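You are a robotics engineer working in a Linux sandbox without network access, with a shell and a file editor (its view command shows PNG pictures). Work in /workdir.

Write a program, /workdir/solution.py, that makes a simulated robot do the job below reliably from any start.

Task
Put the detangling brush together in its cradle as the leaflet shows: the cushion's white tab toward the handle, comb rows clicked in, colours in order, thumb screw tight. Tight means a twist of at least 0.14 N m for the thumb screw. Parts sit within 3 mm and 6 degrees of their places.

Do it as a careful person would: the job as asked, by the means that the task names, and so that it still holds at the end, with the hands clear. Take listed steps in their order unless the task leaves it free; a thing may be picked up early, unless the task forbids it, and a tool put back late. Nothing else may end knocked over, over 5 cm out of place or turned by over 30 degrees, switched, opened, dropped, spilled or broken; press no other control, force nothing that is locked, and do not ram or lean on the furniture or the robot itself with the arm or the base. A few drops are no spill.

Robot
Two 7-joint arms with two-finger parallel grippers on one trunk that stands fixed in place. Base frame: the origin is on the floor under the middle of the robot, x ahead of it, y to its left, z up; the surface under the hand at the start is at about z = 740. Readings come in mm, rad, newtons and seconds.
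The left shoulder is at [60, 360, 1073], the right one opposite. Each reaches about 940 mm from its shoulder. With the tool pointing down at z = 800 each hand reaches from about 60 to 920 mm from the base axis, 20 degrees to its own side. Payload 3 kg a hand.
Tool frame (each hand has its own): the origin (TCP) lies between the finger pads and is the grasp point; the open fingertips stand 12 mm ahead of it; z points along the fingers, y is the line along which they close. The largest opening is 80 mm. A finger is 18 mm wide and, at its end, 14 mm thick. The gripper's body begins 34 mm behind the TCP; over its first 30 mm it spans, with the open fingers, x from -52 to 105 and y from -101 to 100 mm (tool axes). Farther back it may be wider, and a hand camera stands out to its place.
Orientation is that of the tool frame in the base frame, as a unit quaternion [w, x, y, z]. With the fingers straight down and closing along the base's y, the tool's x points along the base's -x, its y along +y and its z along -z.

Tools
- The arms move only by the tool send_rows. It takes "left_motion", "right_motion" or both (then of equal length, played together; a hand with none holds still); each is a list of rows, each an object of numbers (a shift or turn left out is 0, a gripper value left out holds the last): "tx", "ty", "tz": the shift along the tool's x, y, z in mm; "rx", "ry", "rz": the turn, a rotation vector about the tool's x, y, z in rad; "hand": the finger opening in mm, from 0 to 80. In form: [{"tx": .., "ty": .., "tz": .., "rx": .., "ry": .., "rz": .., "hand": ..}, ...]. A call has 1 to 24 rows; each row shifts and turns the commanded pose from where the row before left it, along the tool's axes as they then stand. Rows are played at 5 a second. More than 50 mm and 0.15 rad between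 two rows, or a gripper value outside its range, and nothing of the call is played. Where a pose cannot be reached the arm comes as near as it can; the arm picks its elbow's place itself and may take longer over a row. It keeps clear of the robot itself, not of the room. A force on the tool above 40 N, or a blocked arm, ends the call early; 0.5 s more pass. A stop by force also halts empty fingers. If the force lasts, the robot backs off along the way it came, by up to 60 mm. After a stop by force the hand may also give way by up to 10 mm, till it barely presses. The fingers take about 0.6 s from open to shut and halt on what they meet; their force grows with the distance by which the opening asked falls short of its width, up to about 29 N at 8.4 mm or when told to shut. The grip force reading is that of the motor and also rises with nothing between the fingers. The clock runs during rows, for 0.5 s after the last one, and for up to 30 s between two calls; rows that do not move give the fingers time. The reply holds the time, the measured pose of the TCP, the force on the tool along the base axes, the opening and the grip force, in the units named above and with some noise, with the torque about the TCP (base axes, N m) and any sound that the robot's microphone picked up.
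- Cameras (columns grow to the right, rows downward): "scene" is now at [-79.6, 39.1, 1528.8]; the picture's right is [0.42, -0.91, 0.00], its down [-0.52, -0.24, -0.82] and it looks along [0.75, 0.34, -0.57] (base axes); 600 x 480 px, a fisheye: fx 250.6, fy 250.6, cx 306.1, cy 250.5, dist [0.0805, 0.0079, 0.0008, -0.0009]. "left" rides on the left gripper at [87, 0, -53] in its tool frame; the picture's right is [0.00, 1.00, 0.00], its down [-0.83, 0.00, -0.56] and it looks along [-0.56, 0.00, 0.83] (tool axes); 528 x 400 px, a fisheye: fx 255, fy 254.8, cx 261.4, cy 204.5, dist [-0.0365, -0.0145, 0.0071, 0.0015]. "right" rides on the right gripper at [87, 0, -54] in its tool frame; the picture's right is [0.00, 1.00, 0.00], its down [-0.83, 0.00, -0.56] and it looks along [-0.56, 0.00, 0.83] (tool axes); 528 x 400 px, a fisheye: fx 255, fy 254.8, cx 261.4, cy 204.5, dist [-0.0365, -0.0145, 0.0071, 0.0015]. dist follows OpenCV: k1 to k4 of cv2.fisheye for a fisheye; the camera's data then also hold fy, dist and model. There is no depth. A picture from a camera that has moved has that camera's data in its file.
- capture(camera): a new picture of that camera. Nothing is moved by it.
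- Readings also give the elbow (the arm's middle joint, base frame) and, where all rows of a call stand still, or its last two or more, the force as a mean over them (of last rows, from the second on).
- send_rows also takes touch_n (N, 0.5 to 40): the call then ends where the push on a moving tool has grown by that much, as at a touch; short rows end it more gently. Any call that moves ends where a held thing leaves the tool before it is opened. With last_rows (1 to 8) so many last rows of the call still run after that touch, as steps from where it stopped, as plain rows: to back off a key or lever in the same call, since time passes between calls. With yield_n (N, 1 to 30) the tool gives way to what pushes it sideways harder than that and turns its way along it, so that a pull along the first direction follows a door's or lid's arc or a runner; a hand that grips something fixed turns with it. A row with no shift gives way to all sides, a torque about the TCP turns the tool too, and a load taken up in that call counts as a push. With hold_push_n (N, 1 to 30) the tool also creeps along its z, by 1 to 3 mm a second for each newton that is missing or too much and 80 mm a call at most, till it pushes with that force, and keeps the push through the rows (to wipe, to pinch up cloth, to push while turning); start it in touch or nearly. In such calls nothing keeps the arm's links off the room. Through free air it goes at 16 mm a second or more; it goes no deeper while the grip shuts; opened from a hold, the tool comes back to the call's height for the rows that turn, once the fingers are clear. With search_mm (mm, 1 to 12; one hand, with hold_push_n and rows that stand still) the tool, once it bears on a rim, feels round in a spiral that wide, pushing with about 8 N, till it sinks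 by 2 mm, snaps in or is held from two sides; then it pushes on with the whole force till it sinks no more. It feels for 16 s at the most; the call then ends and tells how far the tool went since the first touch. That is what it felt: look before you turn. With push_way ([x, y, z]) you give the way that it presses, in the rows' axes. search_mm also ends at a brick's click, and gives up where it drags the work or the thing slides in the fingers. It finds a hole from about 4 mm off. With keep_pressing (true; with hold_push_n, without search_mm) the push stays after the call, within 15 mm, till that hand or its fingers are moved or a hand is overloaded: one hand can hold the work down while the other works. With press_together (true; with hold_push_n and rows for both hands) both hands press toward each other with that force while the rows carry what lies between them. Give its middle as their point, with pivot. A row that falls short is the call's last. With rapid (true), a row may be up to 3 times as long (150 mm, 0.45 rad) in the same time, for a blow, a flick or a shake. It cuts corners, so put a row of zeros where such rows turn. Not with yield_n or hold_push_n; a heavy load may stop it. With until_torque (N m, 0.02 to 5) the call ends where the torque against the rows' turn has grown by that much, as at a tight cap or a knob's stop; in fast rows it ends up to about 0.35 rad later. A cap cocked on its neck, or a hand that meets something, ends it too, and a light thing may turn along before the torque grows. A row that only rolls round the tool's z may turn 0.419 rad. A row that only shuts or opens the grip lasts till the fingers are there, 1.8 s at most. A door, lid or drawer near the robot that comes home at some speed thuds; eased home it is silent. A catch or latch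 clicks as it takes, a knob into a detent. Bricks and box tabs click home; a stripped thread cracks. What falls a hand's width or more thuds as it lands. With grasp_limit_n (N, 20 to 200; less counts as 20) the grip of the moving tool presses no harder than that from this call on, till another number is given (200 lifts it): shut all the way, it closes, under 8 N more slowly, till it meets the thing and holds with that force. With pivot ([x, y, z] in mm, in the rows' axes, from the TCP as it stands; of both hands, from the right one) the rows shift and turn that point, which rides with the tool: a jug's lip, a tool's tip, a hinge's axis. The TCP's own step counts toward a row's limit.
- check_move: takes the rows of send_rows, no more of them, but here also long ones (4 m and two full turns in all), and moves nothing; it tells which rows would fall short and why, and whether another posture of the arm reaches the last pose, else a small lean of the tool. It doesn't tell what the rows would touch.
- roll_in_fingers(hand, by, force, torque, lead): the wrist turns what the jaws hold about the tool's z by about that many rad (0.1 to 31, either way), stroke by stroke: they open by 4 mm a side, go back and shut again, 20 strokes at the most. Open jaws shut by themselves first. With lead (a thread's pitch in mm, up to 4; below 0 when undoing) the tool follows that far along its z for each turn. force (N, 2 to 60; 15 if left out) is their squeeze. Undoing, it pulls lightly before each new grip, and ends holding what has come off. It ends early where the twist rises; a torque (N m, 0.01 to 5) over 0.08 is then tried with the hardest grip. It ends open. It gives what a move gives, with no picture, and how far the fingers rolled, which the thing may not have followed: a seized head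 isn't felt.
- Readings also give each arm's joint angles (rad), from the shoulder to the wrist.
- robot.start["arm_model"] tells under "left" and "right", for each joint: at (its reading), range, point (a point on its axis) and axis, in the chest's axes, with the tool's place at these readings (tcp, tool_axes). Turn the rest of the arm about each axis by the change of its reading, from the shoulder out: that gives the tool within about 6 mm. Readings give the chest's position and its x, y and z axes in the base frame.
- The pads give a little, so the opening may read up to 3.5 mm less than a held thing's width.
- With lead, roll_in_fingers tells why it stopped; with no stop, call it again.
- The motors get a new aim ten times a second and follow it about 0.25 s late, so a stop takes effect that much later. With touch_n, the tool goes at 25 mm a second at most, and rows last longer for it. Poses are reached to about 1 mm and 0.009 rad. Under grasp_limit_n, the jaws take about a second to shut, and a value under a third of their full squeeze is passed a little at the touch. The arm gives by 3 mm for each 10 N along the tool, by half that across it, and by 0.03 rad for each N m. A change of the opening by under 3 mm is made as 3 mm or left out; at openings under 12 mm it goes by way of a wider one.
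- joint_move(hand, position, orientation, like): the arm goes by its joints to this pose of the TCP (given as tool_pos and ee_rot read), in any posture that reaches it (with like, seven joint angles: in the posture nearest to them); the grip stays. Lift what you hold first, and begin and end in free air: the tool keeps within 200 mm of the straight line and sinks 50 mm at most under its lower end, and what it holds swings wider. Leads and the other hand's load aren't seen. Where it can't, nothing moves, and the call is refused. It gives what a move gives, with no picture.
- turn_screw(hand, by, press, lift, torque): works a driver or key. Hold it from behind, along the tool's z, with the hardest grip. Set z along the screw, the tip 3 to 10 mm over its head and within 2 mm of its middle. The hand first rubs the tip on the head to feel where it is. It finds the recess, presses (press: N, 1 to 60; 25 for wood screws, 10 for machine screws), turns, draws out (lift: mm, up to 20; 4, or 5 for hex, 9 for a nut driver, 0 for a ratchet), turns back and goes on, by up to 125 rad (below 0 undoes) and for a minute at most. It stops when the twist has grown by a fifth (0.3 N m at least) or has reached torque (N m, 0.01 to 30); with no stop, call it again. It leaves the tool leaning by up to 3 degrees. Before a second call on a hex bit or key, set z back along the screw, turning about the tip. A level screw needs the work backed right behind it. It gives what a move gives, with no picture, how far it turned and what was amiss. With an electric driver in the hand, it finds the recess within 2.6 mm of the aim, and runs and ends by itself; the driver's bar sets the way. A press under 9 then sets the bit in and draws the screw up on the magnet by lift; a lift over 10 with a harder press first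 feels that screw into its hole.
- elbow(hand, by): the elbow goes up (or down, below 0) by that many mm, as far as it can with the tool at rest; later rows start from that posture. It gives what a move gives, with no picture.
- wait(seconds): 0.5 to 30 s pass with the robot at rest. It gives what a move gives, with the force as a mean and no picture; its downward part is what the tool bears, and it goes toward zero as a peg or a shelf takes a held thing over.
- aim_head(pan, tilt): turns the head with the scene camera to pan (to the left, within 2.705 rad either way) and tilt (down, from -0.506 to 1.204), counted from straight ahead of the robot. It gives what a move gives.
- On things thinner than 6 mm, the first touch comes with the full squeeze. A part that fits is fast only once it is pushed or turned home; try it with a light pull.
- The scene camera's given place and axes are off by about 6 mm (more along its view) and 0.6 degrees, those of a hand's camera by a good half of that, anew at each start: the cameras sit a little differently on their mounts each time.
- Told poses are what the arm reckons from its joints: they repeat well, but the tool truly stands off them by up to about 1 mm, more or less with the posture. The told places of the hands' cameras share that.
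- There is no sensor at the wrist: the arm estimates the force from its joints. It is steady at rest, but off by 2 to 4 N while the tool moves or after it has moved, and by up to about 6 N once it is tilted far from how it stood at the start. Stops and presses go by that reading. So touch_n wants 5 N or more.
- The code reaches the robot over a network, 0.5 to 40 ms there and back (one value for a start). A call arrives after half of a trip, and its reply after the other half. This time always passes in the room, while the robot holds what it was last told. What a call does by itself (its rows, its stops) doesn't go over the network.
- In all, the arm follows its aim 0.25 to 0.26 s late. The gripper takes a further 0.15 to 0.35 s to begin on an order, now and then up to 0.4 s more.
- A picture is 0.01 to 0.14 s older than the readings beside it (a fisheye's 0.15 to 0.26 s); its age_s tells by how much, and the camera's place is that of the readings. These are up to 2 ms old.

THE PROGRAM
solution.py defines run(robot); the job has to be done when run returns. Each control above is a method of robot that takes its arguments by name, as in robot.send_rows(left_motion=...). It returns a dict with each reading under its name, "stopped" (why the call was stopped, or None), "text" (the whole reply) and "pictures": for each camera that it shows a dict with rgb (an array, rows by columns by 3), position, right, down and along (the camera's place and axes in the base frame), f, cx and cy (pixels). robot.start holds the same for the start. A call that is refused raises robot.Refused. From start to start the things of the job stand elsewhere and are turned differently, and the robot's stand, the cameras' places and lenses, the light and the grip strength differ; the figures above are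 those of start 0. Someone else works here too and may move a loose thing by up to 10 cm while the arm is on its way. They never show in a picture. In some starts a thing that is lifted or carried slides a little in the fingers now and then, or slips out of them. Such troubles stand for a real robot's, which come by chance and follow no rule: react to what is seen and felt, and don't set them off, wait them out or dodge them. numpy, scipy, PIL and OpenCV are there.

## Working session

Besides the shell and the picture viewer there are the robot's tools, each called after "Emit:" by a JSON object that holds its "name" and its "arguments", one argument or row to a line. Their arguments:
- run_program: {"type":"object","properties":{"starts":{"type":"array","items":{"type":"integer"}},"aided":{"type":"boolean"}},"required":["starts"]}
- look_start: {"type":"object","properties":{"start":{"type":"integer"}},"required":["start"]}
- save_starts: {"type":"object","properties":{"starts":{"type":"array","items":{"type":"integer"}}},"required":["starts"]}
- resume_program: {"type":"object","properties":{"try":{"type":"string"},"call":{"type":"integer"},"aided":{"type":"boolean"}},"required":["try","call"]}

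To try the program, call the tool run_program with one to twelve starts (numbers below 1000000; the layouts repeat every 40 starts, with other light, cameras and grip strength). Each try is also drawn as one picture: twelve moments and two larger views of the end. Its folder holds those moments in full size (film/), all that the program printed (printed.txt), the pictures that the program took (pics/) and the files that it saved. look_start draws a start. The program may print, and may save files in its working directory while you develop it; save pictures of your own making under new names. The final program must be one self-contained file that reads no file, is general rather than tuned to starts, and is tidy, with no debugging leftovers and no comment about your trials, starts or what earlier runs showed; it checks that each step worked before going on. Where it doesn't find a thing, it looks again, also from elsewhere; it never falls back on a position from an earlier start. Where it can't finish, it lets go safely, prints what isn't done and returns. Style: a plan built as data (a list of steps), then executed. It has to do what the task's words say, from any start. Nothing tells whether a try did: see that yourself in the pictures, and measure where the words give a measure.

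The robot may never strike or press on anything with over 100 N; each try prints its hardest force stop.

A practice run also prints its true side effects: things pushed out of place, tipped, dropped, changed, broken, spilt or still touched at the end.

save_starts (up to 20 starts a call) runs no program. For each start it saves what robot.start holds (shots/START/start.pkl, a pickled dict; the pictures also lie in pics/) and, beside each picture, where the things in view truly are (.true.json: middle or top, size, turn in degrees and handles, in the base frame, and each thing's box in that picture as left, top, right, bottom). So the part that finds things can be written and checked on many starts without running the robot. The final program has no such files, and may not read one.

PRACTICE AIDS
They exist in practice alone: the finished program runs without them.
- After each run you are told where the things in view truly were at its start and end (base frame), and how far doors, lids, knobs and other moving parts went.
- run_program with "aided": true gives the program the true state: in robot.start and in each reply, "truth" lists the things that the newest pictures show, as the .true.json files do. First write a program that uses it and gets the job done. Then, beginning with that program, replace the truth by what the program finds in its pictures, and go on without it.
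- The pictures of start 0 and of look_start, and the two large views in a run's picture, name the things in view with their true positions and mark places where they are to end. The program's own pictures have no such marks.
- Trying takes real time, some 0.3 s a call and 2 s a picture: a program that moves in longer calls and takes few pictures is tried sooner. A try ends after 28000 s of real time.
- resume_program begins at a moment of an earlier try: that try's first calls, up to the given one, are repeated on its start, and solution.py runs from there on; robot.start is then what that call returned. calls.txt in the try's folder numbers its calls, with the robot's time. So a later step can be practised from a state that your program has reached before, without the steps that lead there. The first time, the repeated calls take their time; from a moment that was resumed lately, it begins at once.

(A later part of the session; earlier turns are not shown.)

```bash
cd /workdir; mkdir -p dev; cat > dev/tab.py <<'E'
import json,pickle,glob
for s in range(40):
    T={}
    for c in ['scene','right','left']:
        try:
            for t in json.load(open(f'shots/{s}/pics/000_{c}.true.json'))['things']:
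                T[t['name']]=t
        except Exception as e: pass
    d=pickle.load(open(f'shots/{s}/start.pkl','rb'))
    print('--',s,d['left_tool_pos'],d['right_tool_pos'],d['left_ee_rot'],d['head pan, tilt'])
    for n in ['brush back','brush cushion','brush frame','red comb row','orange comb row','yellow comb row','green comb row','blue comb row','thumb screw']:
        t=T.get(n)
        if t: print('   ',n,t['centre'],t['size'],t['yaw'],t['tilt'],t['foot_top_z'])
        else: print('   ',n,'MISSING')
E
python3 dev/tab.py | head -220
```

```text
-- 0 [558.1, 197.1, 1059.2] [543.6, -208.3, 1092.2] [-0.001, 0.0, 1.0, 0.001] [0.433, 0.607]
    brush back [591.0, -88.0, 755.0] [217.0, 56.0, 15.0] -90.0 0 [748.0, 763.0]
    brush cushion [453.0, 118.0, 746.0] [92.0, 45.0, 12.0] -83.0 0 [740.0, 752.0]
    brush frame [675.0, 88.0, 744.0] [129.0, 56.0, 8.0] -16.0 0 [740.0, 748.0]
    red comb row [778.0, -87.0, 744.0] [9.0, 37.0, 33.0] -62.0 90 [740.0, 749.0]
    orange comb row [764.0, 174.0, 744.0] [9.0, 37.0, 33.0] -84.0 90 [740.0, 749.0]
    yellow comb row [664.0, 177.0, 744.0] [9.0, 37.0, 33.0] 69.0 90 [740.0, 749.0]
    green comb row [755.0, -263.0, 744.0] [9.0, 37.0, 33.0] -103.0 90 [740.0, 749.0]
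    blue comb row [663.0, -33.0, 744.0] [9.0, 37.0, 33.0] -61.0 90 [740.0, 749.0]
    thumb screw [767.0, -190.0, 751.0] [22.0, 22.0, 28.0] -171.0 90 [740.0, 762.0]
-- 1 [617.9, 156.2, 1048.7] [494.8, -448.1, 996.6] [0.0, 0.0, 1.0, 0.0] [-0.162, 0.84]
    brush back [641.0, -188.0, 755.0] [217.0, 56.0, 15.0] -90.0 0 [748.0, 763.0]
    brush cushion [576.0, -7.0, 746.0] [92.0, 45.0, 12.0] -156.0 0 [740.0, 752.0]
    brush frame [798.0, 57.0, 744.0] [129.0, 56.0, 8.0] 168.0 0 [740.0, 748.0]
    red comb row [721.0, -270.0, 745.0] [9.0, 37.0, 33.0] -82.0 87 [739.0, 750.0]
    orange comb row [840.0, -385.0, 744.0] [9.0, 37.0, 33.0] -100.0 90 [740.0, 749.0]
    yellow comb row [683.0, -11.0, 744.0] [9.0, 37.0, 33.0] -141.0 90 [740.0, 749.0]
    green comb row [682.0, 66.0, 744.0] [9.0, 37.0, 33.0] 122.0 90 [740.0, 749.0]
    blue comb row [604.0, -346.0, 744.0] [9.0, 37.0, 33.0] -91.0 90 [740.0, 749.0]
    thumb screw [712.0, -117.0, 754.0] [22.0, 22.0, 28.0] -157.0 180 [740.0, 768.0]
-- 2 [591.8, 192.6, 993.7] [574.1, -252.7, 1004.7] [0.0, -0.001, 1.0, 0.0] [-0.382, 0.82]
    brush back [591.0, -88.0, 755.0] [217.0, 56.0, 15.0] -90.0 0 [748.0, 763.0]
    brush cushion [471.0, 33.0, 746.0] [92.0, 45.0, 12.0] 148.0 0 [740.0, 752.0]
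    brush frame [647.0, 121.0, 744.0] [129.0, 56.0, 8.0] -9.0 0 [740.0, 748.0]
    red comb row [587.0, -254.0, 744.0] [9.0, 37.0, 33.0] 30.0 90 [740.0, 749.0]
    orange comb row [741.0, -251.0, 744.0] [9.0, 37.0, 33.0] -175.0 90 [740.0, 749.0]
    yellow comb row [772.0, 148.0, 744.0] [9.0, 37.0, 33.0] -171.0 90 [740.0, 749.0]
    green comb row [628.0, 127.0, 747.0] [9.0, 37.0, 33.0] -147.0 75 [739.0, 756.0]
    blue comb row [659.0, -151.0, 744.0] [9.0, 37.0, 33.0] -163.0 90 [740.0, 749.0]
    thumb screw [783.0, 1.0, 751.0] [22.0, 22.0, 28.0] -97.0 90 [740.0, 762.0]
-- 3 [639.4, 257.4, 1060.6] [543.9, -350.8, 1060.8] [0.0, -0.001, 1.0, 0.0] [-0.546, 0.688]
    brush back [641.0, -138.0, 755.0] [217.0, 56.0, 15.0] -90.0 0 [748.0, 763.0]
    brush cushion [671.0, 39.0, 746.0] [92.0, 45.0, 12.0] 80.0 0 [740.0, 752.0]
    brush frame [785.0, 58.0, 744.0] [129.0, 56.0, 8.0] 10.0 0 [740.0, 748.0]
    red comb row [823.0, -224.0, 744.0] [9.0, 37.0, 33.0] 123.0 90 [740.0, 749.0]
    orange comb row [715.0, -323.0, 744.0] [9.0, 37.0, 33.0] 87.0 90 [740.0, 749.0]
    yellow comb row [520.0, 64.0, 744.0] [9.0, 37.0, 33.0] 76.0 90 [740.0, 749.0]
    green comb row [590.0, 90.0, 744.0] [9.0, 37.0, 33.0] 129.0 90 [740.0, 749.0]
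    blue comb row [499.0, -30.0, 744.0] [9.0, 37.0, 33.0] 104.0 90 [740.0, 749.0]
    thumb screw [770.0, -144.0, 755.0] [22.0, 22.0, 28.0] -102.0 90 [744.0, 766.0]
-- 4 [592.9, 230.6, 1039.2] [545.1, -246.2, 1008.3] [0.0, -0.001, 1.0, 0.0] [-0.15, 0.932]
    brush back [591.0, -88.0, 755.0] [217.0, 56.0, 15.0] -90.0 0 [748.0, 763.0]
    brush cushion [416.0, -30.0, 746.0] [92.0, 45.0, 12.0] -177.0 0 [740.0, 752.0]
    brush frame [700.0, 158.0, 744.0] [129.0, 56.0, 8.0] 2.0 0 [740.0, 748.0]
    red comb row [724.0, -268.0, 744.0] [9.0, 37.0, 33.0] 172.0 90 [740.0, 749.0]
    orange comb row [623.0, -282.0, 744.0] [9.0, 37.0, 33.0] 139.0 90 [740.0, 749.0]
    yellow comb row [580.0, 102.0, 744.0] [9.0, 37.0, 33.0] -17.0 90 [740.0, 749.0]
    green comb row [737.0, 79.0, 744.0] [9.0, 37.0, 33.0] -30.0 90 [740.0, 749.0]
    blue comb row [454.0, 143.0, 744.0] [9.0, 37.0, 33.0] 42.0 90 [740.0, 749.0]
    thumb screw [777.0, -52.0, 751.0] [22.0, 22.0, 28.0] 10.0 90 [740.0, 762.0]
-- 5 [457.0, 284.4, 1067.0] [579.2, -175.1, 1085.8] [0.0, -0.001, 1.0, 0.0] [0.143, 0.883]
    brush back [591.0, 12.0, 755.0] [217.0, 56.0, 15.0] -90.0 0 [748.0, 763.0]
    brush cushion [404.0, 174.0, 746.0] [92.0, 45.0, 12.0] -143.0 0 [740.0, 752.0]
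    brush frame [678.0, 206.0, 744.0] [129.0, 56.0, 8.0] -1.0 0 [740.0, 748.0]
    red comb row [692.0, -199.0, 744.0] [9.0, 37.0, 33.0] 35.0 90 [740.0, 749.0]
    orange comb row [644.0, 32.0, 748.0] [9.0, 37.0, 33.0] -15.0 73 [739.0, 758.0]
    yellow comb row [740.0, 153.0, 744.0] [9.0, 37.0, 33.0] 59.0 90 [740.0, 749.0]
    green comb row [751.0, -24.0, 747.0] [9.0, 37.0, 33.0] 0.0 88 [740.0, 754.0]
    blue comb row [701.0, 275.0, 744.0] [9.0, 37.0, 33.0] 158.0 90 [740.0, 749.0]
    thumb screw [690.0, -71.0, 751.0] [22.0, 22.0, 28.0] -170.0 90 [740.0, 762.0]
-- 6 [631.2, 245.6, 1070.9] [573.1, -328.5, 1042.1] [0.0, 0.0, 1.0, 0.0] [0.267, 0.822]
    brush back [641.0, -138.0, 755.0] [217.0, 56.0, 15.0] -90.0 0 [748.0, 763.0]
    brush cushion [539.0, 93.0, 746.0] [92.0, 45.0, 12.0] 2.0 0 [740.0, 752.0]
    brush frame [783.0, 93.0, 744.0] [129.0, 56.0, 8.0] -2.0 0 [740.0, 748.0]
    red comb row [849.0, -317.0, 744.0] [9.0, 37.0, 33.0] -100.0 90 [740.0, 749.0]
    orange comb row [657.0, -364.0, 744.0] [9.0, 37.0, 33.0] 104.0 90 [740.0, 749.0]
    yellow comb row [659.0, 65.0, 744.0] [9.0, 37.0, 33.0] -102.0 90 [740.0, 749.0]
    green comb row [562.0, -101.0, 744.0] [9.0, 37.0, 33.0] 162.0 90 [740.0, 749.0]
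    blue comb row [721.0, -27.0, 745.0] [9.0, 37.0, 33.0] 173.0 102 [737.0, 752.0]
    thumb screw [731.0, -172.0, 751.0] [22.0, 22.0, 28.0] -105.0 90 [739.0, 763.0]
-- 7 [562.9, 247.1, 1014.1] [590.6, -180.3, 1049.1] [0.0, -0.001, 1.0, 0.0] [-0.234, 0.668]
    brush back [591.0, -88.0, 755.0] [217.0, 56.0, 15.0] -90.0 0 [748.0, 763.0]
    brush cushion [701.0, 177.0, 746.0] [92.0, 45.0, 12.0] 1.0 0 [740.0, 752.0]
    brush frame [723.0, 104.0, 744.0] [129.0, 56.0, 8.0] 2.0 0 [740.0, 748.0]
    red comb row [581.0, 148.0, 744.0] [9.0, 37.0, 33.0] 49.0 90 [740.0, 749.0]
    orange comb row [796.0, 176.0, 744.0] [9.0, 37.0, 33.0] -28.0 90 [740.0, 749.0]
    yellow comb row [785.0, 51.0, 744.0] [9.0, 37.0, 33.0] -133.0 90 [740.0, 749.0]
    green comb row [506.0, 7.0, 744.0] [9.0, 37.0, 33.0] -134.0 90 [740.0, 749.0]
    blue comb row [744.0, -208.0, 744.0] [9.0, 37.0, 33.0] -34.0 90 [740.0, 749.0]
    thumb screw [810.0, -58.0, 751.0] [22.0, 22.0, 28.0] -176.0 90 [740.0, 762.0]
-- 8 [604.5, 272.0, 1012.3] [548.2, -186.4, 1070.4] [0.0, -0.001, 1.0, 0.0] [0.41, 1.012]
    brush back [591.0, 12.0, 755.0] [217.0, 56.0, 15.0] -90.0 0 [748.0, 763.0]
    brush cushion [487.0, 190.0, 746.0] [92.0, 45.0, 12.0] -57.0 0 [740.0, 752.0]
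    brush frame [671.0, 211.0, 744.0] [129.0, 56.0, 8.0] 146.0 0 [740.0, 748.0]
    red comb row [797.0, 146.0, 744.0] [9.0, 37.0, 33.0] -37.0 90 [740.0, 749.0]
    orange comb row [542.0, 284.0, 744.0] [9.0, 37.0, 33.0] -164.0 90 [740.0, 749.0]
    yellow comb row [740.0, -158.0, 744.0] [9.0, 37.0, 33.0] 124.0 90 [740.0, 749.0]
    green comb row [557.0, -168.0, 744.0] [9.0, 37.0, 33.0] -70.0 90 [740.0, 749.0]
    blue comb row [665.0, -87.0, 744.0] [9.0, 37.0, 33.0] -174.0 90 [740.0, 749.0]
    thumb screw [758.0, 36.0, 751.0] [22.0, 22.0, 28.0] 80.0 90 [740.0, 762.0]
-- 9 [575.2, 239.0, 987.7] [606.1, -343.0, 1005.7] [0.0, 0.0, 1.0, 0.0] [0.517, 1.201]
    brush back [591.0, -88.0, 755.0] [217.0, 56.0, 15.0] -90.0 0 [748.0, 763.0]
    brush cushion [514.0, 123.0, 746.0] [92.0, 45.0, 12.0] 104.0 0 [740.0, 752.0]
    brush frame [680.0, 107.0, 744.0] [129.0, 56.0, 8.0] -20.0 0 [740.0, 748.0]
    red comb row [768.0, -159.0, 744.0] [9.0, 37.0, 33.0] -155.0 90 [740.0, 749.0]
    orange comb row [786.0, 92.0, 744.0] [9.0, 37.0, 33.0] -91.0 90 [740.0, 749.0]
    yellow comb row [534.0, -95.0, 748.0] [9.0, 37.0, 33.0] 157.0 74 [739.0, 757.0]
    green comb row [772.0, -90.0, 744.0] [9.0, 37.0, 33.0] 150.0 90 [740.0, 749.0]
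    blue comb row [657.0, -20.0, 744.0] [9.0, 37.0, 33.0] 147.0 90 [740.0, 749.0]
    thumb screw [780.0, -15.0, 751.0] [22.0, 22.0, 28.0] 141.0 90 [740.0, 762.0]
-- 10 [553.4, 236.6, 997.1] [529.8, -231.4, 1039.3] [0.0, -0.001, 1.0, 0.0] [-0.433, 0.641]
    brush back [591.0, -188.0, 755.0] [217.0, 56.0, 15.0] -90.0 0 [748.0, 763.0]
    brush cushion [787.0, -78.0, 746.0] [92.0, 45.0, 12.0] -104.0 0 [740.0, 752.0]
    brush frame [665.0, 30.0, 744.0] [129.0, 56.0, 8.0] 1.0 0 [740.0, 748.0]
    red comb row [630.0, 39.0, 747.0] [9.0, 37.0, 33.0] -97.0 75 [739.0, 756.0]
    orange comb row [484.0, -172.0, 744.0] [9.0, 37.0, 33.0] -37.0 90 [740.0, 749.0]
    yellow comb row [773.0, 64.0, 744.0] [9.0, 37.0, 33.0] -158.0 90 [740.0, 749.0]
    green comb row [465.0, -100.0, 744.0] [9.0, 37.0, 33.0] -40.0 90 [740.0, 749.0]
    blue comb row [648.0, 91.0, 744.0] [9.0, 37.0, 33.0] -44.0 90 [740.0, 749.0]
    thumb screw [603.0, -363.0, 751.0] [22.0, 22.0, 28.0] 173.0 90 [740.0, 762.0]
-- 11 [676.3, 141.2, 1061.6] [492.4, -236.2, 1033.5] [0.0, -0.001, 1.0, 0.0] [0.035, 0.96]
    brush back [591.0, -138.0, 755.0] [217.0, 56.0, 15.0] -90.0 0 [748.0, 763.0]
    brush cushion [454.0, 4.0, 746.0] [92.0, 45.0, 12.0] 123.0 0 [740.0, 752.0]
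    brush frame [723.0, 54.0, 744.0] [129.0, 56.0, 8.0] 2.0 0 [740.0, 748.0]
    red comb row [560.0, -330.0, 744.0] [9.0, 37.0, 33.0] 115.0 90 [740.0, 749.0]
    orange comb row [722.0, 113.0, 744.0] [9.0, 37.0, 33.0] 85.0 90 [740.0, 749.0]
    yellow comb row [591.0, 55.0, 744.0] [9.0, 37.0, 33.0] 158.0 90 [740.0, 749.0]
    green comb row [784.0, -184.0, 744.0] [9.0, 37.0, 33.0] 46.0 90 [740.0, 749.0]
    blue comb row [796.0, 61.0, 747.0] [9.0, 37.0, 33.0] 12.0 75 [739.0, 756.0]
    thumb screw [755.0, -88.0, 754.0] [22.0, 22.0, 28.0] -24.0 180 [740.0, 768.0]
-- 12 [614.8, 159.2, 1087.9] [609.5, -281.5, 1053.8] [0.0, -0.001, 1.0, -0.001] [-0.389, 1.038]
    brush back [641.0, -88.0, 755.0] [217.0, 56.0, 15.0] -90.0 0 [748.0, 763.0]
    brush cushion [649.0, 142.0, 746.0] [92.0, 45.0, 12.0] -55.0 0 [740.0, 752.0]
    brush frame [829.0, -105.0, 744.0] [129.0, 56.0, 8.0] 85.0 0 [740.0, 748.0]
    red comb row [586.0, -264.0, 744.0] [9.0, 37.0, 33.0] 26.0 90 [740.0, 749.0]
    orange comb row [716.0, -103.0, 744.0] [9.0, 37.0, 33.0] -1.0 90 [740.0, 749.0]
    yellow comb row [727.0, -249.0, 744.0] [9.0, 37.0, 33.0] -98.0 90 [740.0, 749.0]
    green comb row [829.0, -223.0, 744.0] [9.0, 37.0, 33.0] 163.0 90 [740.0, 749.0]
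    blue comb row [515.0, 120.0, 744.0] [9.0, 37.0, 33.0] -149.0 90 [740.0, 749.0]
    thumb screw [778.0, 162.0, 751.0] [22.0, 22.0, 28.0] 131.0 90 [740.0, 762.0]
-- 13 [572.1, 158.5, 1001.0] [550.8, -296.3, 1068.4] [0.0, 0.0, 1.0, 0.0] [-0.216, 0.927]
    brush back [591.0, -138.0, 755.0] [217.0, 56.0, 15.0] -90.0 0 [748.0, 763.0]
    brush cushion [399.0, -27.0, 746.0] [92.0, 45.0, 12.0] -116.0 0 [740.0, 752.0]
    brush frame [663.0, 59.0, 744.0] [129.0, 56.0, 8.0] -161.0 0 [740.0, 748.0]
    red comb row [777.0, 97.0, 744.0] [9.0, 37.0, 33.0] -106.0 90 [740.0, 749.0]
    orange comb row [698.0, 27.0, 748.0] [9.0, 37.0, 33.0] -100.0 76 [739.0, 758.0]
    yellow comb row [667.0, -210.0, 744.0] [9.0, 37.0, 33.0] -173.0 90 [740.0, 749.0]
    green comb row [784.0, -196.0, 744.0] [9.0, 37.0, 33.0] -91.0 90 [740.0, 749.0]
    blue comb row [614.0, -297.0, 744.0] [9.0, 37.0, 33.0] 28.0 90 [740.0, 749.0]
    thumb screw [778.0, -111.0, 751.0] [22.0, 22.0, 28.0] -177.0 90 [740.0, 762.0]
-- 14 [559.5, 231.7, 1038.1] [588.2, -223.6, 1028.4] [0.0, 0.0, 1.0, 0.0] [0.138, 0.892]
    brush back [691.0, -38.0, 755.0] [217.0, 56.0, 15.0] -90.0 0 [748.0, 763.0]
    brush cushion [546.0, 123.0, 746.0] [92.0, 45.0, 12.0] -61.0 0 [740.0, 752.0]
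    brush frame [688.0, 148.0, 744.0] [129.0, 56.0, 8.0] 21.0 0 [740.0, 748.0]
    red comb row [845.0, -259.0, 744.0] [9.0, 37.0, 33.0] -78.0 90 [740.0, 749.0]
    orange comb row [607.0, -133.0, 744.0] [9.0, 37.0, 33.0] -100.0 90 [740.0, 749.0]
    yellow comb row [802.0, 130.0, 744.0] [9.0, 37.0, 33.0] 3.0 90 [740.0, 749.0]
    green comb row [732.0, -263.0, 744.0] [9.0, 37.0, 33.0] -2.0 90 [740.0, 749.0]
    blue comb row [862.0, 113.0, 744.0] [9.0, 37.0, 33.0] 35.0 90 [740.0, 749.0]
    thumb screw [750.0, 24.0, 751.0] [22.0, 22.0, 28.0] -177.0 90 [740.0, 762.0]
-- 15 [508.0, 246.5, 996.3] [536.8, -197.0, 1054.7] [0.0, -0.001, 1.0, 0.0] [0.082, 0.888]
    brush back [591.0, -88.0, 755.0] [217.0, 56.0, 15.0] -90.0 0 [748.0, 763.0]
    brush cushion [564.0, 101.0, 746.0] [92.0, 45.0, 12.0] -1.0 0 [740.0, 752.0]
    brush frame [683.0, 130.0, 744.0] [129.0, 56.0, 8.0] -101.0 0 [740.0, 748.0]
    red comb row [477.0, 61.0, 744.0] [9.0, 37.0, 33.0] 116.0 90 [740.0, 749.0]
    orange comb row [628.0, -255.0, 744.0] [9.0, 37.0, 33.0] -1.0 90 [740.0, 749.0]
    yellow comb row [762.0, -1.0, 744.0] [9.0, 37.0, 33.0] -73.0 90 [740.0, 749.0]
    green comb row [502.0, -34.0, 744.0] [9.0, 37.0, 33.0] -88.0 90 [740.0, 749.0]
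    blue comb row [755.0, 127.0, 744.0] [9.0, 37.0, 33.0] -107.0 90 [740.0, 749.0]
    thumb screw [767.0, -114.0, 751.0] [22.0, 22.0, 28.0] -97.0 90 [740.0, 762.0]
-- 16 [618.7, 219.4, 1086.6] [445.2, -271.0, 1018.7] [0.0, 0.0, 1.0, 0.0] [0.131, 0.806]
    brush back [591.0, -88.0, 755.0] [217.0, 56.0, 15.0] -90.0 0 [748.0, 763.0]
    brush cushion [473.0, 54.0, 746.0] [92.0, 45.0, 12.0] -86.0 0 [740.0, 752.0]
    brush frame [749.0, 111.0, 744.0] [129.0, 56.0, 8.0] 105.0 0 [740.0, 748.0]
    red comb row [654.0, -212.0, 744.0] [9.0, 37.0, 33.0] 6.0 90 [740.0, 749.0]
    orange comb row [652.0, 97.0, 744.0] [9.0, 37.0, 33.0] -16.0 90 [740.0, 749.0]
    yellow comb row [768.0, -226.0, 744.0] [9.0, 37.0, 33.0] 107.0 90 [740.0, 749.0]
    green comb row [671.0, 23.0, 745.0] [9.0, 37.0, 33.0] 165.0 102 [737.0, 753.0]
    blue comb row [786.0, -11.0, 744.0] [9.0, 37.0, 33.0] 115.0 90 [740.0, 749.0]
    thumb screw [721.0, -23.0, 755.0] [22.0, 22.0, 28.0] -97.0 90 [744.0, 766.0]
-- 17 [531.5, 199.8, 1078.7] [525.9, -265.1, 1047.1] [-0.001, 0.001, 1.0, 0.001] [0.059, 0.874]
    brush back [591.0, 12.0, 755.0] [217.0, 56.0, 15.0] -90.0 0 [748.0, 763.0]
    brush cushion [488.0, 165.0, 746.0] [92.0, 45.0, 12.0] -104.0 0 [740.0, 752.0]
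    brush frame [771.0, 212.0, 744.0] [129.0, 56.0, 8.0] -107.0 0 [740.0, 748.0]
    red comb row [759.0, -151.0, 744.0] [9.0, 37.0, 33.0] 167.0 90 [740.0, 749.0]
    orange comb row [800.0, 2.0, 744.0] [9.0, 37.0, 33.0] 30.0 90 [740.0, 749.0]
    yellow comb row [649.0, -140.0, 744.0] [9.0, 37.0, 33.0] 61.0 90 [740.0, 749.0]
    green comb row [690.0, 203.0, 744.0] [9.0, 37.0, 33.0] 6.0 90 [740.0, 749.0]
    blue comb row [631.0, 198.0, 744.0] [9.0, 37.0, 33.0] 1.0 90 [740.0, 749.0]
    thumb screw [683.0, -72.0, 751.0] [22.0, 22.0, 28.0] 72.0 90 [740.0, 762.0]
-- 18 [556.8, 288.0, 1090.9] [519.0, -223.5, 1081.5] [0.0, -0.001, 1.0, -0.001] [0.003, 0.707]
    brush back [591.0, -38.0, 755.0] [217.0, 56.0, 15.0] -90.0 0 [748.0, 763.0]
    brush cushion [482.0, 201.0, 746.0] [92.0, 45.0, 12.0] 155.0 0 [740.0, 752.0]
    brush frame [683.0, 158.0, 744.0] [129.0, 56.0, 8.0] 120.0 0 [740.0, 748.0]
    red comb row [709.0, -224.0, 744.0] [9.0, 37.0, 33.0] 60.0 90 [740.0, 749.0]
    orange comb row [581.0, 194.0, 744.0] [9.0, 37.0, 33.0] 127.0 90 [740.0, 749.0]
    yellow comb row [788.0, 189.0, 744.0] [9.0, 37.0, 33.0] -139.0 90 [740.0, 749.0]
    green comb row [426.0, 27.0, 744.0] [9.0, 37.0, 33.0] -132.0 90 [740.0, 749.0]
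    blue comb row [787.0, -5.0, 744.0] [9.0, 37.0, 33.0] -61.0 90 [740.0, 749.0]
    thumb screw [712.0, -127.0, 751.0] [22.0, 22.0, 28.0] -158.0 90 [735.0, 767.0]
-- 19 [603.8, 271.6, 1070.4] [573.3, -252.7, 1012.6] [0.0, 0.0, 1.0, 0.001] [0.068, 0.843]
    brush back [641.0, -38.0, 755.0] [217.0, 56.0, 15.0] -90.0 0 [748.0, 763.0]
    brush cushion [512.0, 121.0, 746.0] [92.0, 45.0, 12.0] 163.0 0 [740.0, 752.0]
    brush frame [767.0, 140.0, 744.0] [129.0, 56.0, 8.0] 23.0 0 [740.0, 748.0]
    red comb row [705.0, -224.0, 744.0] [9.0, 37.0, 33.0] -90.0 90 [740.0, 749.0]
    orange comb row [837.0, 135.0, 744.0] [9.0, 37.0, 33.0] -148.0 90 [740.0, 749.0]
    yellow comb row [803.0, -87.0, 745.0] [9.0, 37.0, 33.0] -52.0 84 [739.0, 752.0]
    green comb row [589.0, 203.0, 744.0] [9.0, 37.0, 33.0] -44.0 90 [740.0, 749.0]
    blue comb row [735.0, 205.0, 744.0] [9.0, 37.0, 33.0] 157.0 90 [740.0, 749.0]
    thumb screw [769.0, -11.0, 756.0] [22.0, 22.0, 28.0] -141.0 37 [736.0, 776.0]
-- 20 [656.1, 145.0, 1060.9] [429.2, -325.9, 1012.8] [0.0, 0.0, 1.0, 0.0] [-0.255, 0.925]
    brush back [591.0, -138.0, 755.0] [217.0, 56.0, 15.0] -90.0 0 [748.0, 763.0]
    brush cushion [566.0, 90.0, 746.0] [92.0, 45.0, 12.0] -103.0 0 [740.0, 752.0]
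    brush frame [711.0, 98.0, 744.0] [129.0, 56.0, 8.0] 160.0 0 [740.0, 748.0]
    red comb row [739.0, -231.0, 744.0] [9.0, 37.0, 33.0] -116.0 90 [740.0, 749.0]
    orange comb row [657.0, -298.0, 744.0] [9.0, 37.0, 33.0] -39.0 90 [740.0, 749.0]
    yellow comb row [795.0, -201.0, 744.0] [9.0, 37.0, 33.0] 137.0 90 [740.0, 749.0]
    green comb row [779.0, 1.0, 744.0] [9.0, 37.0, 33.0] 67.0 90 [740.0, 749.0]
    blue comb row [479.0, -36.0, 744.0] [9.0, 37.0, 33.0] 146.0 90 [740.0, 749.0]
    thumb screw [704.0, -359.0, 751.0] [22.0, 22.0, 28.0] -42.0 90 [740.0, 762.0]
-- 21 [577.2, 270.0, 1048.5] [507.8, -251.1, 1015.5] [0.0, 0.0, 1.0, 0.0] [-0.508, 0.841]
    brush back [591.0, -88.0, 755.0] [217.0, 56.0, 15.0] -90.0 0 [748.0, 763.0]
    brush cushion [500.0, 107.0, 746.0] [92.0, 45.0, 12.0] -18.0 0 [740.0, 752.0]
    brush frame [761.0, 123.0, 744.0] [129.0, 56.0, 8.0] 99.0 0 [740.0, 748.0]
    red comb row [767.0, -43.0, 744.0] [9.0, 37.0, 33.0] 7.0 90 [740.0, 749.0]
    orange comb row [775.0, -135.0, 744.0] [9.0, 37.0, 33.0] 30.0 90 [740.0, 749.0]
    yellow comb row [671.0, -262.0, 744.0] [9.0, 37.0, 33.0] 38.0 90 [740.0, 749.0]
    green comb row [741.0, -244.0, 744.0] [9.0, 37.0, 33.0] -99.0 90 [740.0, 749.0]
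    blue comb row [668.0, 84.0, 744.0] [9.0, 37.0, 33.0] -120.0 90 [740.0, 749.0]
    thumb screw [654.0, -30.0, 751.0] [22.0, 22.0, 28.0] 68.0 90 [740.0, 762.0]Traceback (most recent call last):
  File "/workdir/dev/tab.py", line 13, in <module>
    if t: print('   ',n,t['centre'],t['size'],t['yaw'],t['tilt'],t['foot_top_z'])
          ~~~~~^^^^^^^^^^^^^^^^^^^^^^^^^^^^^^^^^^^^^^^^^^^^^^^^^^^^^^^^^^^^^^^^^^
BrokenPipeError: [Errno 32] Broken pipe
```

```bash
cd /workdir; python3 dev/tab.py | tail -180 | awk '/^--/{print $1,$2; next} {print}' | sed 's/\[[0-9.]*, [0-9.]*, [0-9.]*\] \(-\?[0-9.]* [0-9]* \[\)/\1/; s/\.0//g; s/ comb row//; s/brush //' | tr '\n' ';' | sed 's/--/\n--/g; s/  */ /g'
cat > dev/mosaic.py <<'E'
import sys,cv2,numpy as np
out=sys.argv[1]; cols=int(sys.argv[2]); sc=float(sys.argv[3])
ims=[cv2.imread(f) for f in sys.argv[4:]]
ims=[cv2.resize(i,None,fx=sc,fy=sc,interpolation=cv2.INTER_CUBIC if sc>1 else cv2.INTER_AREA) for i in ims]
h=max(i.shape[0] for i in ims); w=max(i.shape[1] for i in ims)
rows=(len(ims)+cols-1)//cols
M=np.zeros((rows*h,cols*w,3),np.uint8)
for k,i in enumerate(ims):
    M[k//cols*h:k//cols*h+i.shape[0],k%cols*w:k%cols*w+i.shape[1]]=i
    cv2.putText(M,sys.argv[4+k].split('/')[-1][:24],(k%cols*w+3,k//cols*h+14),0,0.45,(0,255,255),1)
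cv2.imwrite(out,M)
E
```

```text
-- 22; back [591, 12, 755] -90 0 [748, 763]; cushion [425, 162, 746] -159 0 [740, 752]; frame [727, 250, 744] -164 0 [740, 748]; red [463, 12, 744] 164 90 [740, 749]; orange [666, -20, 744] -173 90 [740, 749]; yellow [783, -68, 744] 9 90 [740, 749]; green [797, 148, 744] 4 90 [740, 749]; blue [654, -189, 744] 145 90 [740, 749]; thumb screw [562, -139, 751] 123 90 [740, 762];
-- 23; back [591, -38, 755] -90 0 [748, 763]; cushion [513, 195, 746] -40 0 [740, 752]; frame [673, 176, 744] 12 0 [740, 748]; red [659, -222, 744] -4 90 [740, 749]; orange [747, 82, 747] 0 85 [739, 755]; yellow [776, 163, 744] 103 90 [740, 749]; green [446, -46, 744] 23 90 [740, 749]; blue [679, 18, 745] 177 85 [739, 751]; thumb screw [788, 0, 751] -6 90 [740, 762];
-- 24; back [641, -38, 755] -90 0 [748, 763]; cushion [501, 42, 746] -69 0 [740, 752]; frame [797, 162, 744] 114 0 [740, 748]; red [710, -121, 744] -38 90 [740, 749]; orange [816, -224, 744] -67 90 [740, 749]; yellow [705, -201, 744] -126 90 [740, 749]; green [780, -149, 744] -157 90 [740, 749]; blue [679, 206, 744] -165 90 [740, 749]; thumb screw [761, -5, 755] 159 90 [742, 768];
-- 25; back [591, 12, 755] -90 0 [748, 763]; cushion [409, 97, 746] -79 0 [740, 752]; frame [725, 241, 744] -16 0 [740, 748]; red [789, 18, 744] 78 90 [740, 749]; orange [684, 205, 747] -65 75 [739, 756]; yellow [585, -205, 744] -57 90 [740, 749]; green [667, -119, 744] -75 90 [740, 749]; blue [761, 154, 744] -10 90 [740, 749]; thumb screw [751, -91, 751] -81 90 [740, 762];
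-- 26; back [591, -138, 755] -90 0 [748, 763]; cushion [478, 80, 746] -159 0 [740, 752]; frame [739, 89, 744] -18 0 [740, 748]; red [676, -356, 744] 101 90 [740, 749]; orange [784, -84, 744] -9 90 [740, 749]; yellow [447, -97, 744] 140 90 [740, 749]; green [777, -244, 744] 19 90 [740, 749]; blue [733, 88, 744] -115 90 [740, 749]; thumb screw [794, 0, 751] -162 90 [740, 762];
-- 27; back [591, -188, 755] -90 0 [748, 763]; cushion [426, -27, 746] 107 0 [740, 752]; frame [656, 55, 744] 5 0 [740, 748]; red [688, -339, 744] 160 90 [740, 749]; orange [740, 22, 744] -154 90 [740, 749]; yellow [526, -15, 744] -6 90 [740, 749]; green [698, -408, 744] 17 90 [740, 749]; blue [668, -109, 745] 161 102 [737, 753]; thumb screw [766, -91, 751] -91 90 [740, 762];
-- 28; back [591, 12, 755] -90 0 [748, 763]; cushion [592, 239, 746] -98 0 [740, 752]; frame [706, 249, 744] -17 0 [740, 748]; red [786, 125, 744] 71 90 [740, 749]; orange [802, 22, 744] -106 90 [740, 749]; yellow [741, -18, 748] 64 90 [744, 753]; green [501, 48, 744] -65 90 [740, 749]; blue [741, -163, 744] 51 90 [740, 749]; thumb screw [723, -102, 751] 70 90 [740, 762];
-- 29; back [591, -88, 755] -90 0 [748, 763]; cushion [477, 108, 746] -146 0 [740, 752]; frame [645, 96, 744] 6 0 [740, 748]; red [543, -236, 744] 23 90 [740, 749]; orange [698, -244, 744] -165 90 [740, 749]; yellow [782, -274, 744] 43 90 [740, 749]; green [772, 138, 744] -62 90 [740, 749]; blue [785, 29, 744] -7 90 [740, 749]; thumb screw [586, -321, 751] 33 90 [740, 762];
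-- 30; back [591, 12, 755] -90 0 [748, 763]; cushion [484, 56, 746] -90 0 [740, 752]; frame [576, 247, 744] 15 0 [740, 748]; red [702, 136, 745] 115 84 [739, 751]; orange [780, 88, 744] 110 90 [740, 749]; yellow [733, 272, 744] -23 90 [740, 749]; green [733, -148, 744] -19 90 [740, 749]; blue [592, -158, 744] -5 90 [740, 749]; thumb screw [662, 13, 751] 27 90 [740, 762];
-- 31; back [591, -38, 755] -90 0 [748, 763]; cushion [393, 85, 746] -30 0 [740, 752]; frame [717, 151, 744] -7 0 [740, 748]; red [582, -211, 744] 123 90 [740, 749]; orange [623, 195, 744] -178 90 [740, 749]; yellow [762, -41, 744] -150 90 [740, 749]; green [535, 224, 744] 110 90 [740, 749]; blue [661, -96, 744] -128 90 [740, 749]; thumb screw [761, -134, 751] -52 90 [740, 762];
-- 32; back [641, -188, 755] -90 0 [748, 763]; cushion [666, 62, 746] 172 0 [740, 752]; frame [806, 5, 744] 105 0 [740, 748]; red [722, -411, 744] -94 90 [740, 749]; orange [709, -224, 744] -23 90 [740, 749]; yellow [556, -33, 744] -156 90 [740, 749]; green [646, -43, 747] 106 78 [739, 755]; blue [798, -106, 747] 0 85 [739, 755]; thumb screw [776, -335, 751] -61 90 [740, 762];
-- 33; back [641, -188, 755] -90 0 [748, 763]; cushion [509, -102, 746] 59 0 [740, 752]; frame [803, 11, 744] 105 0 [740, 748]; red [567, 1, 744] 57 90 [740, 749]; orange [657, -385, 744] 19 90 [740, 749]; yellow [819, -200, 744] 178 90 [740, 749]; green [712, 39, 744] -122 90 [740, 749]; blue [740, -373, 744] -64 90 [740, 749]; thumb screw [712, -313, 751] -108 90 [740, 762];
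-- 34; back [641, -38, 755] -90 0 [748, 763]; cushion [550, 178, 746] 162 0 [740, 752]; frame [729, 135, 744] -13 0 [740, 748]; red [644, 218, 744] -23 90 [740, 749]; orange [697, -271, 744] 161 90 [740, 749]; yellow [816, -165, 744] 164 90 [740, 749]; green [716, 9, 744] -91 90 [740, 749]; blue [556, -29, 744] 117 90 [740, 749]; thumb screw [717, -192, 751] -65 90 [740, 762];
-- 35; back [641, -38, 755] -90 0 [748, 763]; cushion [613, 184, 746] 87 0 [740, 752]; frame [795, 170, 744] -145 0 [740, 748]; red [838, -164, 744] -124 90 [740, 749]; orange [837, -84, 744] -57 90 [740, 749]; yellow [687, 205, 744] 112 90 [740, 749]; green [802, 4, 745] -5 88 [740, 750]; blue [540, 116, 744] 50 90 [740, 749]; thumb screw [622, -199, 751] 0 90 [740, 762];
-- 36; back [591, 12, 755] -90 0 [748, 763]; cushion [440, 215, 746] -86 0 [740, 752]; frame [729, 225, 744] 0 0 [740, 748]; red [708, 160, 744] 83 90 [740, 749]; orange [573, 225, 744] 173 90 [740, 749]; yellow [790, -160, 744] -166 90 [740, 749]; green [634, 227, 744] -132 90 [740, 749]; blue [778, 111, 744] -73 90 [740, 749]; thumb screw [693, 26, 755] 71 90 [744, 766];
-- 37; back [591, -138, 755] -90 0 [748, 763]; cushion [631, 69, 746] -52 0 [740, 752]; frame [755, 77, 744] 122 0 [740, 748]; red [406, 78, 744] 135 90 [740, 749]; orange [782, -103, 744] 24 90 [740, 749]; yellow [725, -237, 744] -132 90 [740, 749]; green [644, -296, 744] 60 90 [740, 749]; blue [753, -312, 744] -155 90 [740, 749]; thumb screw [747, -177, 751] 171 90 [740, 762];
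-- 38; back [591, -88, 755] -90 0 [748, 763]; cushion [585, 131, 746] 130 0 [740, 752]; frame [716, 155, 744] 1 0 [740, 748]; red [752, -130, 745] -15 102 [737, 753]; orange [588, -243, 744] 49 90 [740, 749]; yellow [770, 53, 744] -9 90 [740, 749]; green [463, 48, 744] -164 90 [740, 749]; blue [808, 120, 744] -10 90 [740, 749]; thumb screw [763, -200, 751] 140 90 [740, 762];
-- 39; back [641, -38, 755] -90 0 [748, 763]; cushion [636, 184, 746] 88 0 [740, 752]; frame [772, 143, 744] 5 0 [740, 748]; red [584, -8, 747] 162 74 [739, 756]; orange [830, -30, 744] 65 90 [740, 749]; yellow [778, 147, 744] 95 90 [740, 749]; green [438, 38, 744] -99 90 [740, 749]; blue [743, 220, 744] 35 90 [740, 749]; thumb screw [814, -191, 751] -109 90 [740, 762];
```

```bash
cd /workdir; cat > solution.py <<'E'
import numpy as np
from scipy.spatial.transform import Rotation as Rot

def qR(q): return Rot.from_quat([q[1],q[2],q[3],q[0]]).as_matrix()
def Rz(a): return Rot.from_euler('z',a,degrees=True).as_matrix()
def Ry(a): return Rot.from_euler('y',a,degrees=True).as_matrix()
DOWN=np.diag([-1.,1,-1])
class R:
    def __init__(s,robot): s.r=robot; s.last=robot.start
    def pose(s,h): return np.array(s.last[h+'_tool_pos']),qR(s.last[h+'_ee_rot'])
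    def go(s,h,p,Rm,hand=None,step=45,**kw):
        p0,R0=s.pose(h); p=np.array(p,float)
        rv=Rot.from_matrix(R0.T@Rm).as_rotvec()
        n=int(max(1,np.ceil(np.linalg.norm(p-p0)/step),np.ceil(np.linalg.norm(rv)/0.14)))
        rows=[];Rc=R0
        for i in range(n):
            d=Rc.T@(p-p0)/n
            r=dict(tx=d[0],ty=d[1],tz=d[2],rx=rv[0]/n,ry=rv[1]/n,rz=rv[2]/n)
            if hand is not None: r['hand']=hand
            rows.append({k:float(v) for k,v in r.items()}); Rc=Rc@Rot.from_rotvec(rv/n).as_matrix()
        for i in range(0,n,24):
            s.last=s.r.send_rows(**{h+'_motion':rows[i:i+24]},**kw)
        print(h,p,s.last[h+'_tool_pos'],s.last['stopped'],list(s.last['pictures']),s.last['time_s'])
def run(robot):
    r=R(robot)
    print([m for m in dir(robot) if not m.startswith('_')])
    r.go('left',[500,330,1050],DOWN)
    print(r.last['text'])
    for p,t in [([760,-60,900],35),([800,-60,880],45),([830,20,880],45),([830,-140,880],45),([830,-60,830],55)]:
        r.go('right',p,Ry(-t)@DOWN)
        c=robot.capture(camera='right')
    print(c['text'], list(c))
    for p,t,y in [([640,-88,850],-25,0),([620,-40,810],-25,0),([620,-130,810],-25,0),([740,-88,820],-25,0),([500,118,810],-25,0),([700,90,820],-25,0),([790,-190,800],-10,0),([770,-263,790],-10,0)]:
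        r.go('right',p,Rz(y)@Ry(-t)@DOWN)
        c=robot.capture(camera='right')
E
```

```text
(no output)
```

Emit:
{"name": "run_program", "arguments": {
  "starts": [0],
  "aided": true
}}

```text
start 0: the program ran to its end; ended at 22 s after 27 calls; force stops 0; side effects: none; picture: runs/004_start0/film.png
truly, at the start (base frame, mm): brush cushion middle [453.0, 118.0, 746.0], turned -83.0 degrees; brush frame middle [675.0, 88.0, 744.0], turned -16.0 degrees; red comb row middle [778.0, -87.0, 744.0], turned -62.0 degrees; orange comb row middle [764.0, 174.0, 744.0], turned -84.0 degrees; yellow comb row middle [664.0, 177.0, 744.0], turned 69.0 degrees; green comb row middle [755.0, -263.0, 744.0], turned -103.0 degrees; blue comb row middle [663.0, -33.0, 744.0], turned -61.0 degrees; thumb screw middle [767.0, -190.0, 751.0], turned -171.0 degrees; hair towel middle [702.0, 339.0, 761.0], its own corners [[778.0, 415.0, 743.0], [710.0, 358.0, 743.0], [563.0, 393.0, 778.0], [666.0, 216.0, 746.0]], 28% lying open; brush back middle [591.0, -88.0, 755.0], turned -90.0 degrees; thumb nut middle [566.0, -372.0, 747.0], turned -90.0 degrees; thumb nut middle [626.0, -372.0, 747.0], turned -90.0 degrees; crank middle [723.0, -364.0, 759.0], turned -5.0 degrees
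truly, at the end (base frame, mm): brush cushion middle [453.0, 118.0, 746.0], turned -83.0 degrees; brush frame middle [675.0, 88.0, 744.0], turned -16.0 degrees; red comb row middle [778.0, -87.0, 744.0], turned -62.0 degrees; orange comb row middle [764.0, 174.0, 744.0], turned -84.0 degrees; yellow comb row middle [664.0, 177.0, 744.0], turned 69.0 degrees; green comb row middle [755.0, -263.0, 744.0], turned -103.0 degrees; blue comb row middle [663.0, -33.0, 744.0], turned -61.0 degrees; thumb screw middle [767.0, -190.0, 751.0], turned -171.0 degrees; crank middle [723.0, -364.0, 759.0], turned -5.0 degrees; thumb nut middle [626.0, -372.0, 747.0], turned -90.0 degrees; thumb nut middle [566.0, -372.0, 747.0], turned -90.0 degrees; bridge bar middle [746.0, -502.0, 745.0], turned -87.0 degrees; brush back middle [591.0, -88.0, 755.0], turned -90.0 degrees; mill stand middle [631.0, -502.0, 810.0], turned -90.0 degrees; leaflet middle [932.0, -12.0, 873.0], turned -90.0 degrees; hair towel middle [702.0, 339.0, 761.0], its own corners [[778.0, 415.0, 743.0], [710.0, 358.0, 743.0], [563.0, 393.0, 778.0], [666.0, 216.0, 746.0]], 28% lying open
['Refused', 'start']
left [ 500.  330. 1050.] [500.5, 329.7, 1049.7] None [] 1.4
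time_s: 1.4
left_tool_pos: [500.5, 329.7, 1049.7]
left_ee_rot: [0.0, 0.001, 1.0, -0.001]
left_contact_force: [0.2, -0.5, -1.4]
left_ft_torque: [-0.1, 0.0, 0.06]
left_opening: 80.0
left_gripper_force: 0.2
left_joint angles: [0.103, -0.295, -0.035, 2.449, -0.009, 0.988, 0.075]
left_elbow: [48.1, 364.1, 1399.0]
right_tool_pos: [543.8, -208.5, 1092.2]
right_ee_rot: [0.0, 0.0, 1.0, 0.0]
right_contact_force: [0.1, -0.4, 0.2]
right_ft_torque: [0.06, 0.08, -0.05]
right_opening: 80.0
right_gripper_force: 0.1
right_joint angles: [0.197, -0.138, 0.103, 2.171, 0.016, 1.107, 0.291]
right_elbow: [95.0, -344.2, 1397.0]
left joints allow a turn about the tool's z of: [4.538, -2.094]
chest position: [0.2, -0.3, 1073.0]
chest axes: [[1.0, 0.0001, -0.0002], [-0.0001, 1.0, 0.0002], [0.0002, -0.0002, 1.0]]
head pan, tilt: [0.433, 0.607]
right [760. -60. 900.] [759.8, -59.7, 901.2] None [] 3.5
right [800. -60. 880.] [799.3, -59.5, 878.5] None [] 4.6
right [830.  20. 880.] [830.7, 19.4, 880.7] None [] 5.5
right [ 830. -140.  880.] [830.5, -139.9, 878.9] None [] 7.0
right [830. -60. 830.] [830.7, -59.8, 830.9] None [] 8.3
taken ['stopped', 'text', 'taken', 'truth', 'pictures']
right [640. -88. 850.] [639.4, -87.1, 849.4] None [] 10.9
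right [620. -40. 810.] [620.1, -41.1, 809.1] None [] 11.9
right [ 620. -130.  810.] [619.9, -129.6, 810.7] None [] 12.8
right [740. -88. 820.] [725.8, -92.8, 817.8] None [] 14.4
right [500. 118. 810.] [499.7, 117.3, 809.4] None [] 16.8
right [700.  90. 820.] [628.3, 98.6, 815.7] None [] 18.5
right [ 790. -190.  800.] [789.9, -189.5, 799.1] None [] 20.8
right [ 770. -263.  790.] [770.3, -262.7, 790.1] None [] 21.8
```

```bash
cd /workdir; ls runs/004_start0 runs/004_start0/pics; cat runs/004_start0/calls.txt; cat > dev/flip.py <<'E'
import sys,cv2
i=cv2.imread(sys.argv[1]); sc=float(sys.argv[3]) if len(sys.argv)>3 else 2
cv2.imwrite(sys.argv[2],cv2.resize(i[::-1,::-1],None,fx=sc,fy=sc,interpolation=cv2.INTER_CUBIC))
E
```

```text
runs/004_start0:
calls.txt
film
film.png
pics
printed.txt
solution.py

runs/004_start0/pics:
000_left.json
000_left.png
000_right.json
000_right.png
000_scene.json
000_scene.png
003_right.json
003_right.png
005_right.json
005_right.png
008_right.json
008_right.png
010_right.json
010_right.png
012_right.json
012_right.png
015_right.json
015_right.png
017_right.json
017_right.png
019_right.json
019_right.png
021_right.json
021_right.png
024_right.json
024_right.png
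026_right.json
026_right.png
028_right.json
028_right.png
030_right.json
030_right.png
1 1.4 s send_rows
2 3.5 s send_rows
3 3.5 s capture
4 4.6 s send_rows
5 4.6 s capture
6 5.5 s send_rows
7 5.6 s capture
8 7.0 s send_rows
9 7.0 s capture
10 8.3 s send_rows
11 8.4 s capture
12 10.9 s send_rows
13 10.9 s capture
14 11.9 s send_rows
15 11.9 s capture
16 12.8 s send_rows
17 12.8 s capture
18 14.4 s send_rows
19 14.5 s capture
20 16.8 s send_rows
21 16.8 s capture
22 18.5 s send_rows
23 18.5 s capture
24 20.8 s send_rows
25 20.8 s capture
26 21.8 s send_rows
27 21.8 s capture
```

View /workdir/runs/004_start0/film.png

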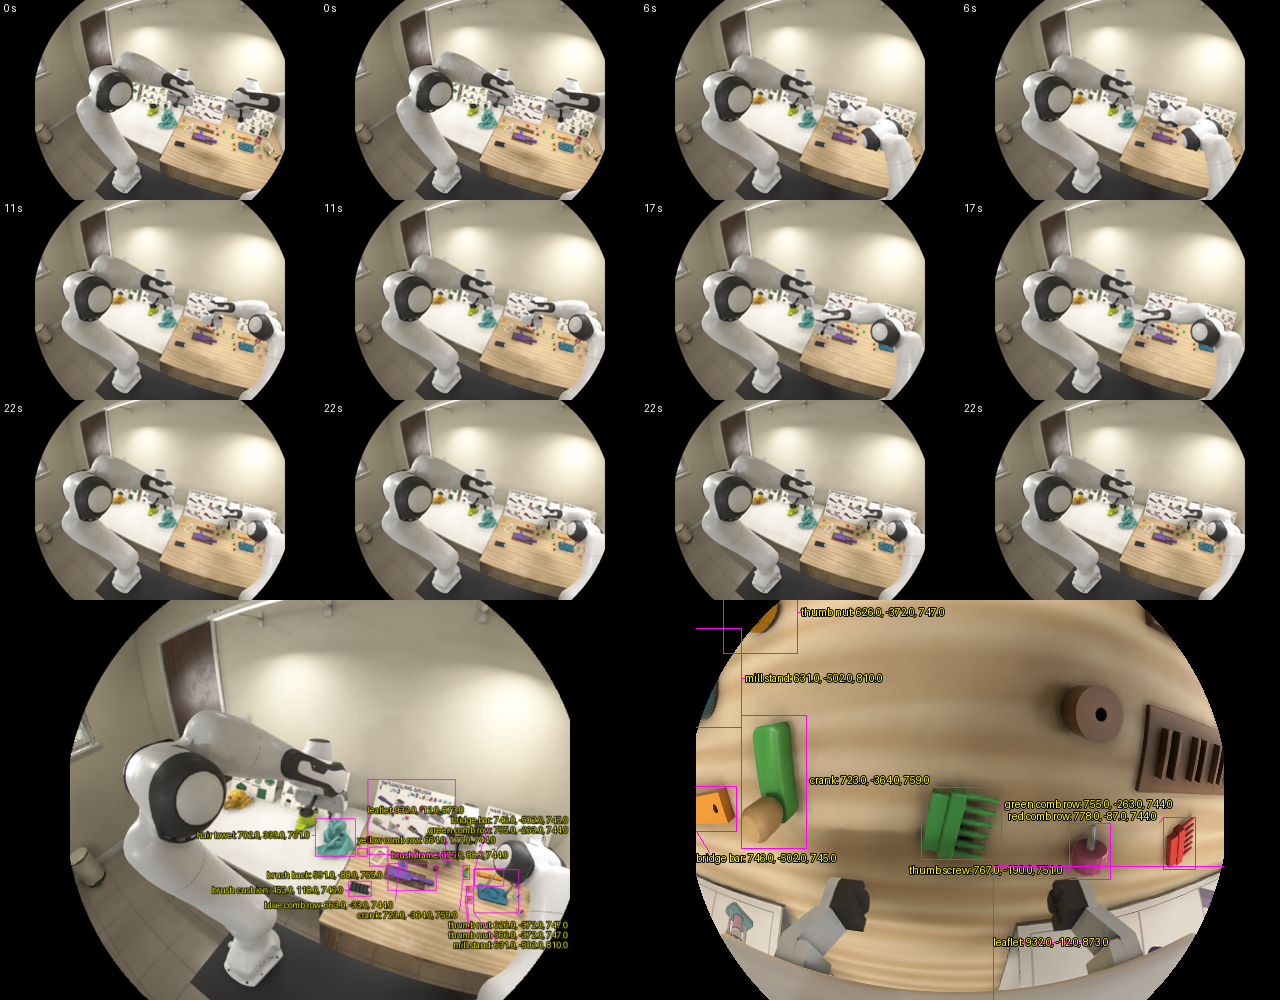

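```bash
cd /workdir; P=runs/004_start0/pics; for n in 003 005 008 010 012; do python3 dev/flip.py $P/${n}_right.png pics/l$n.png 1; done; python3 dev/mosaic.py pics/m.png 3 1 pics/l003.png pics/l005.png pics/l008.png pics/l010.png pics/l012.png
```

```text
(no output)
```

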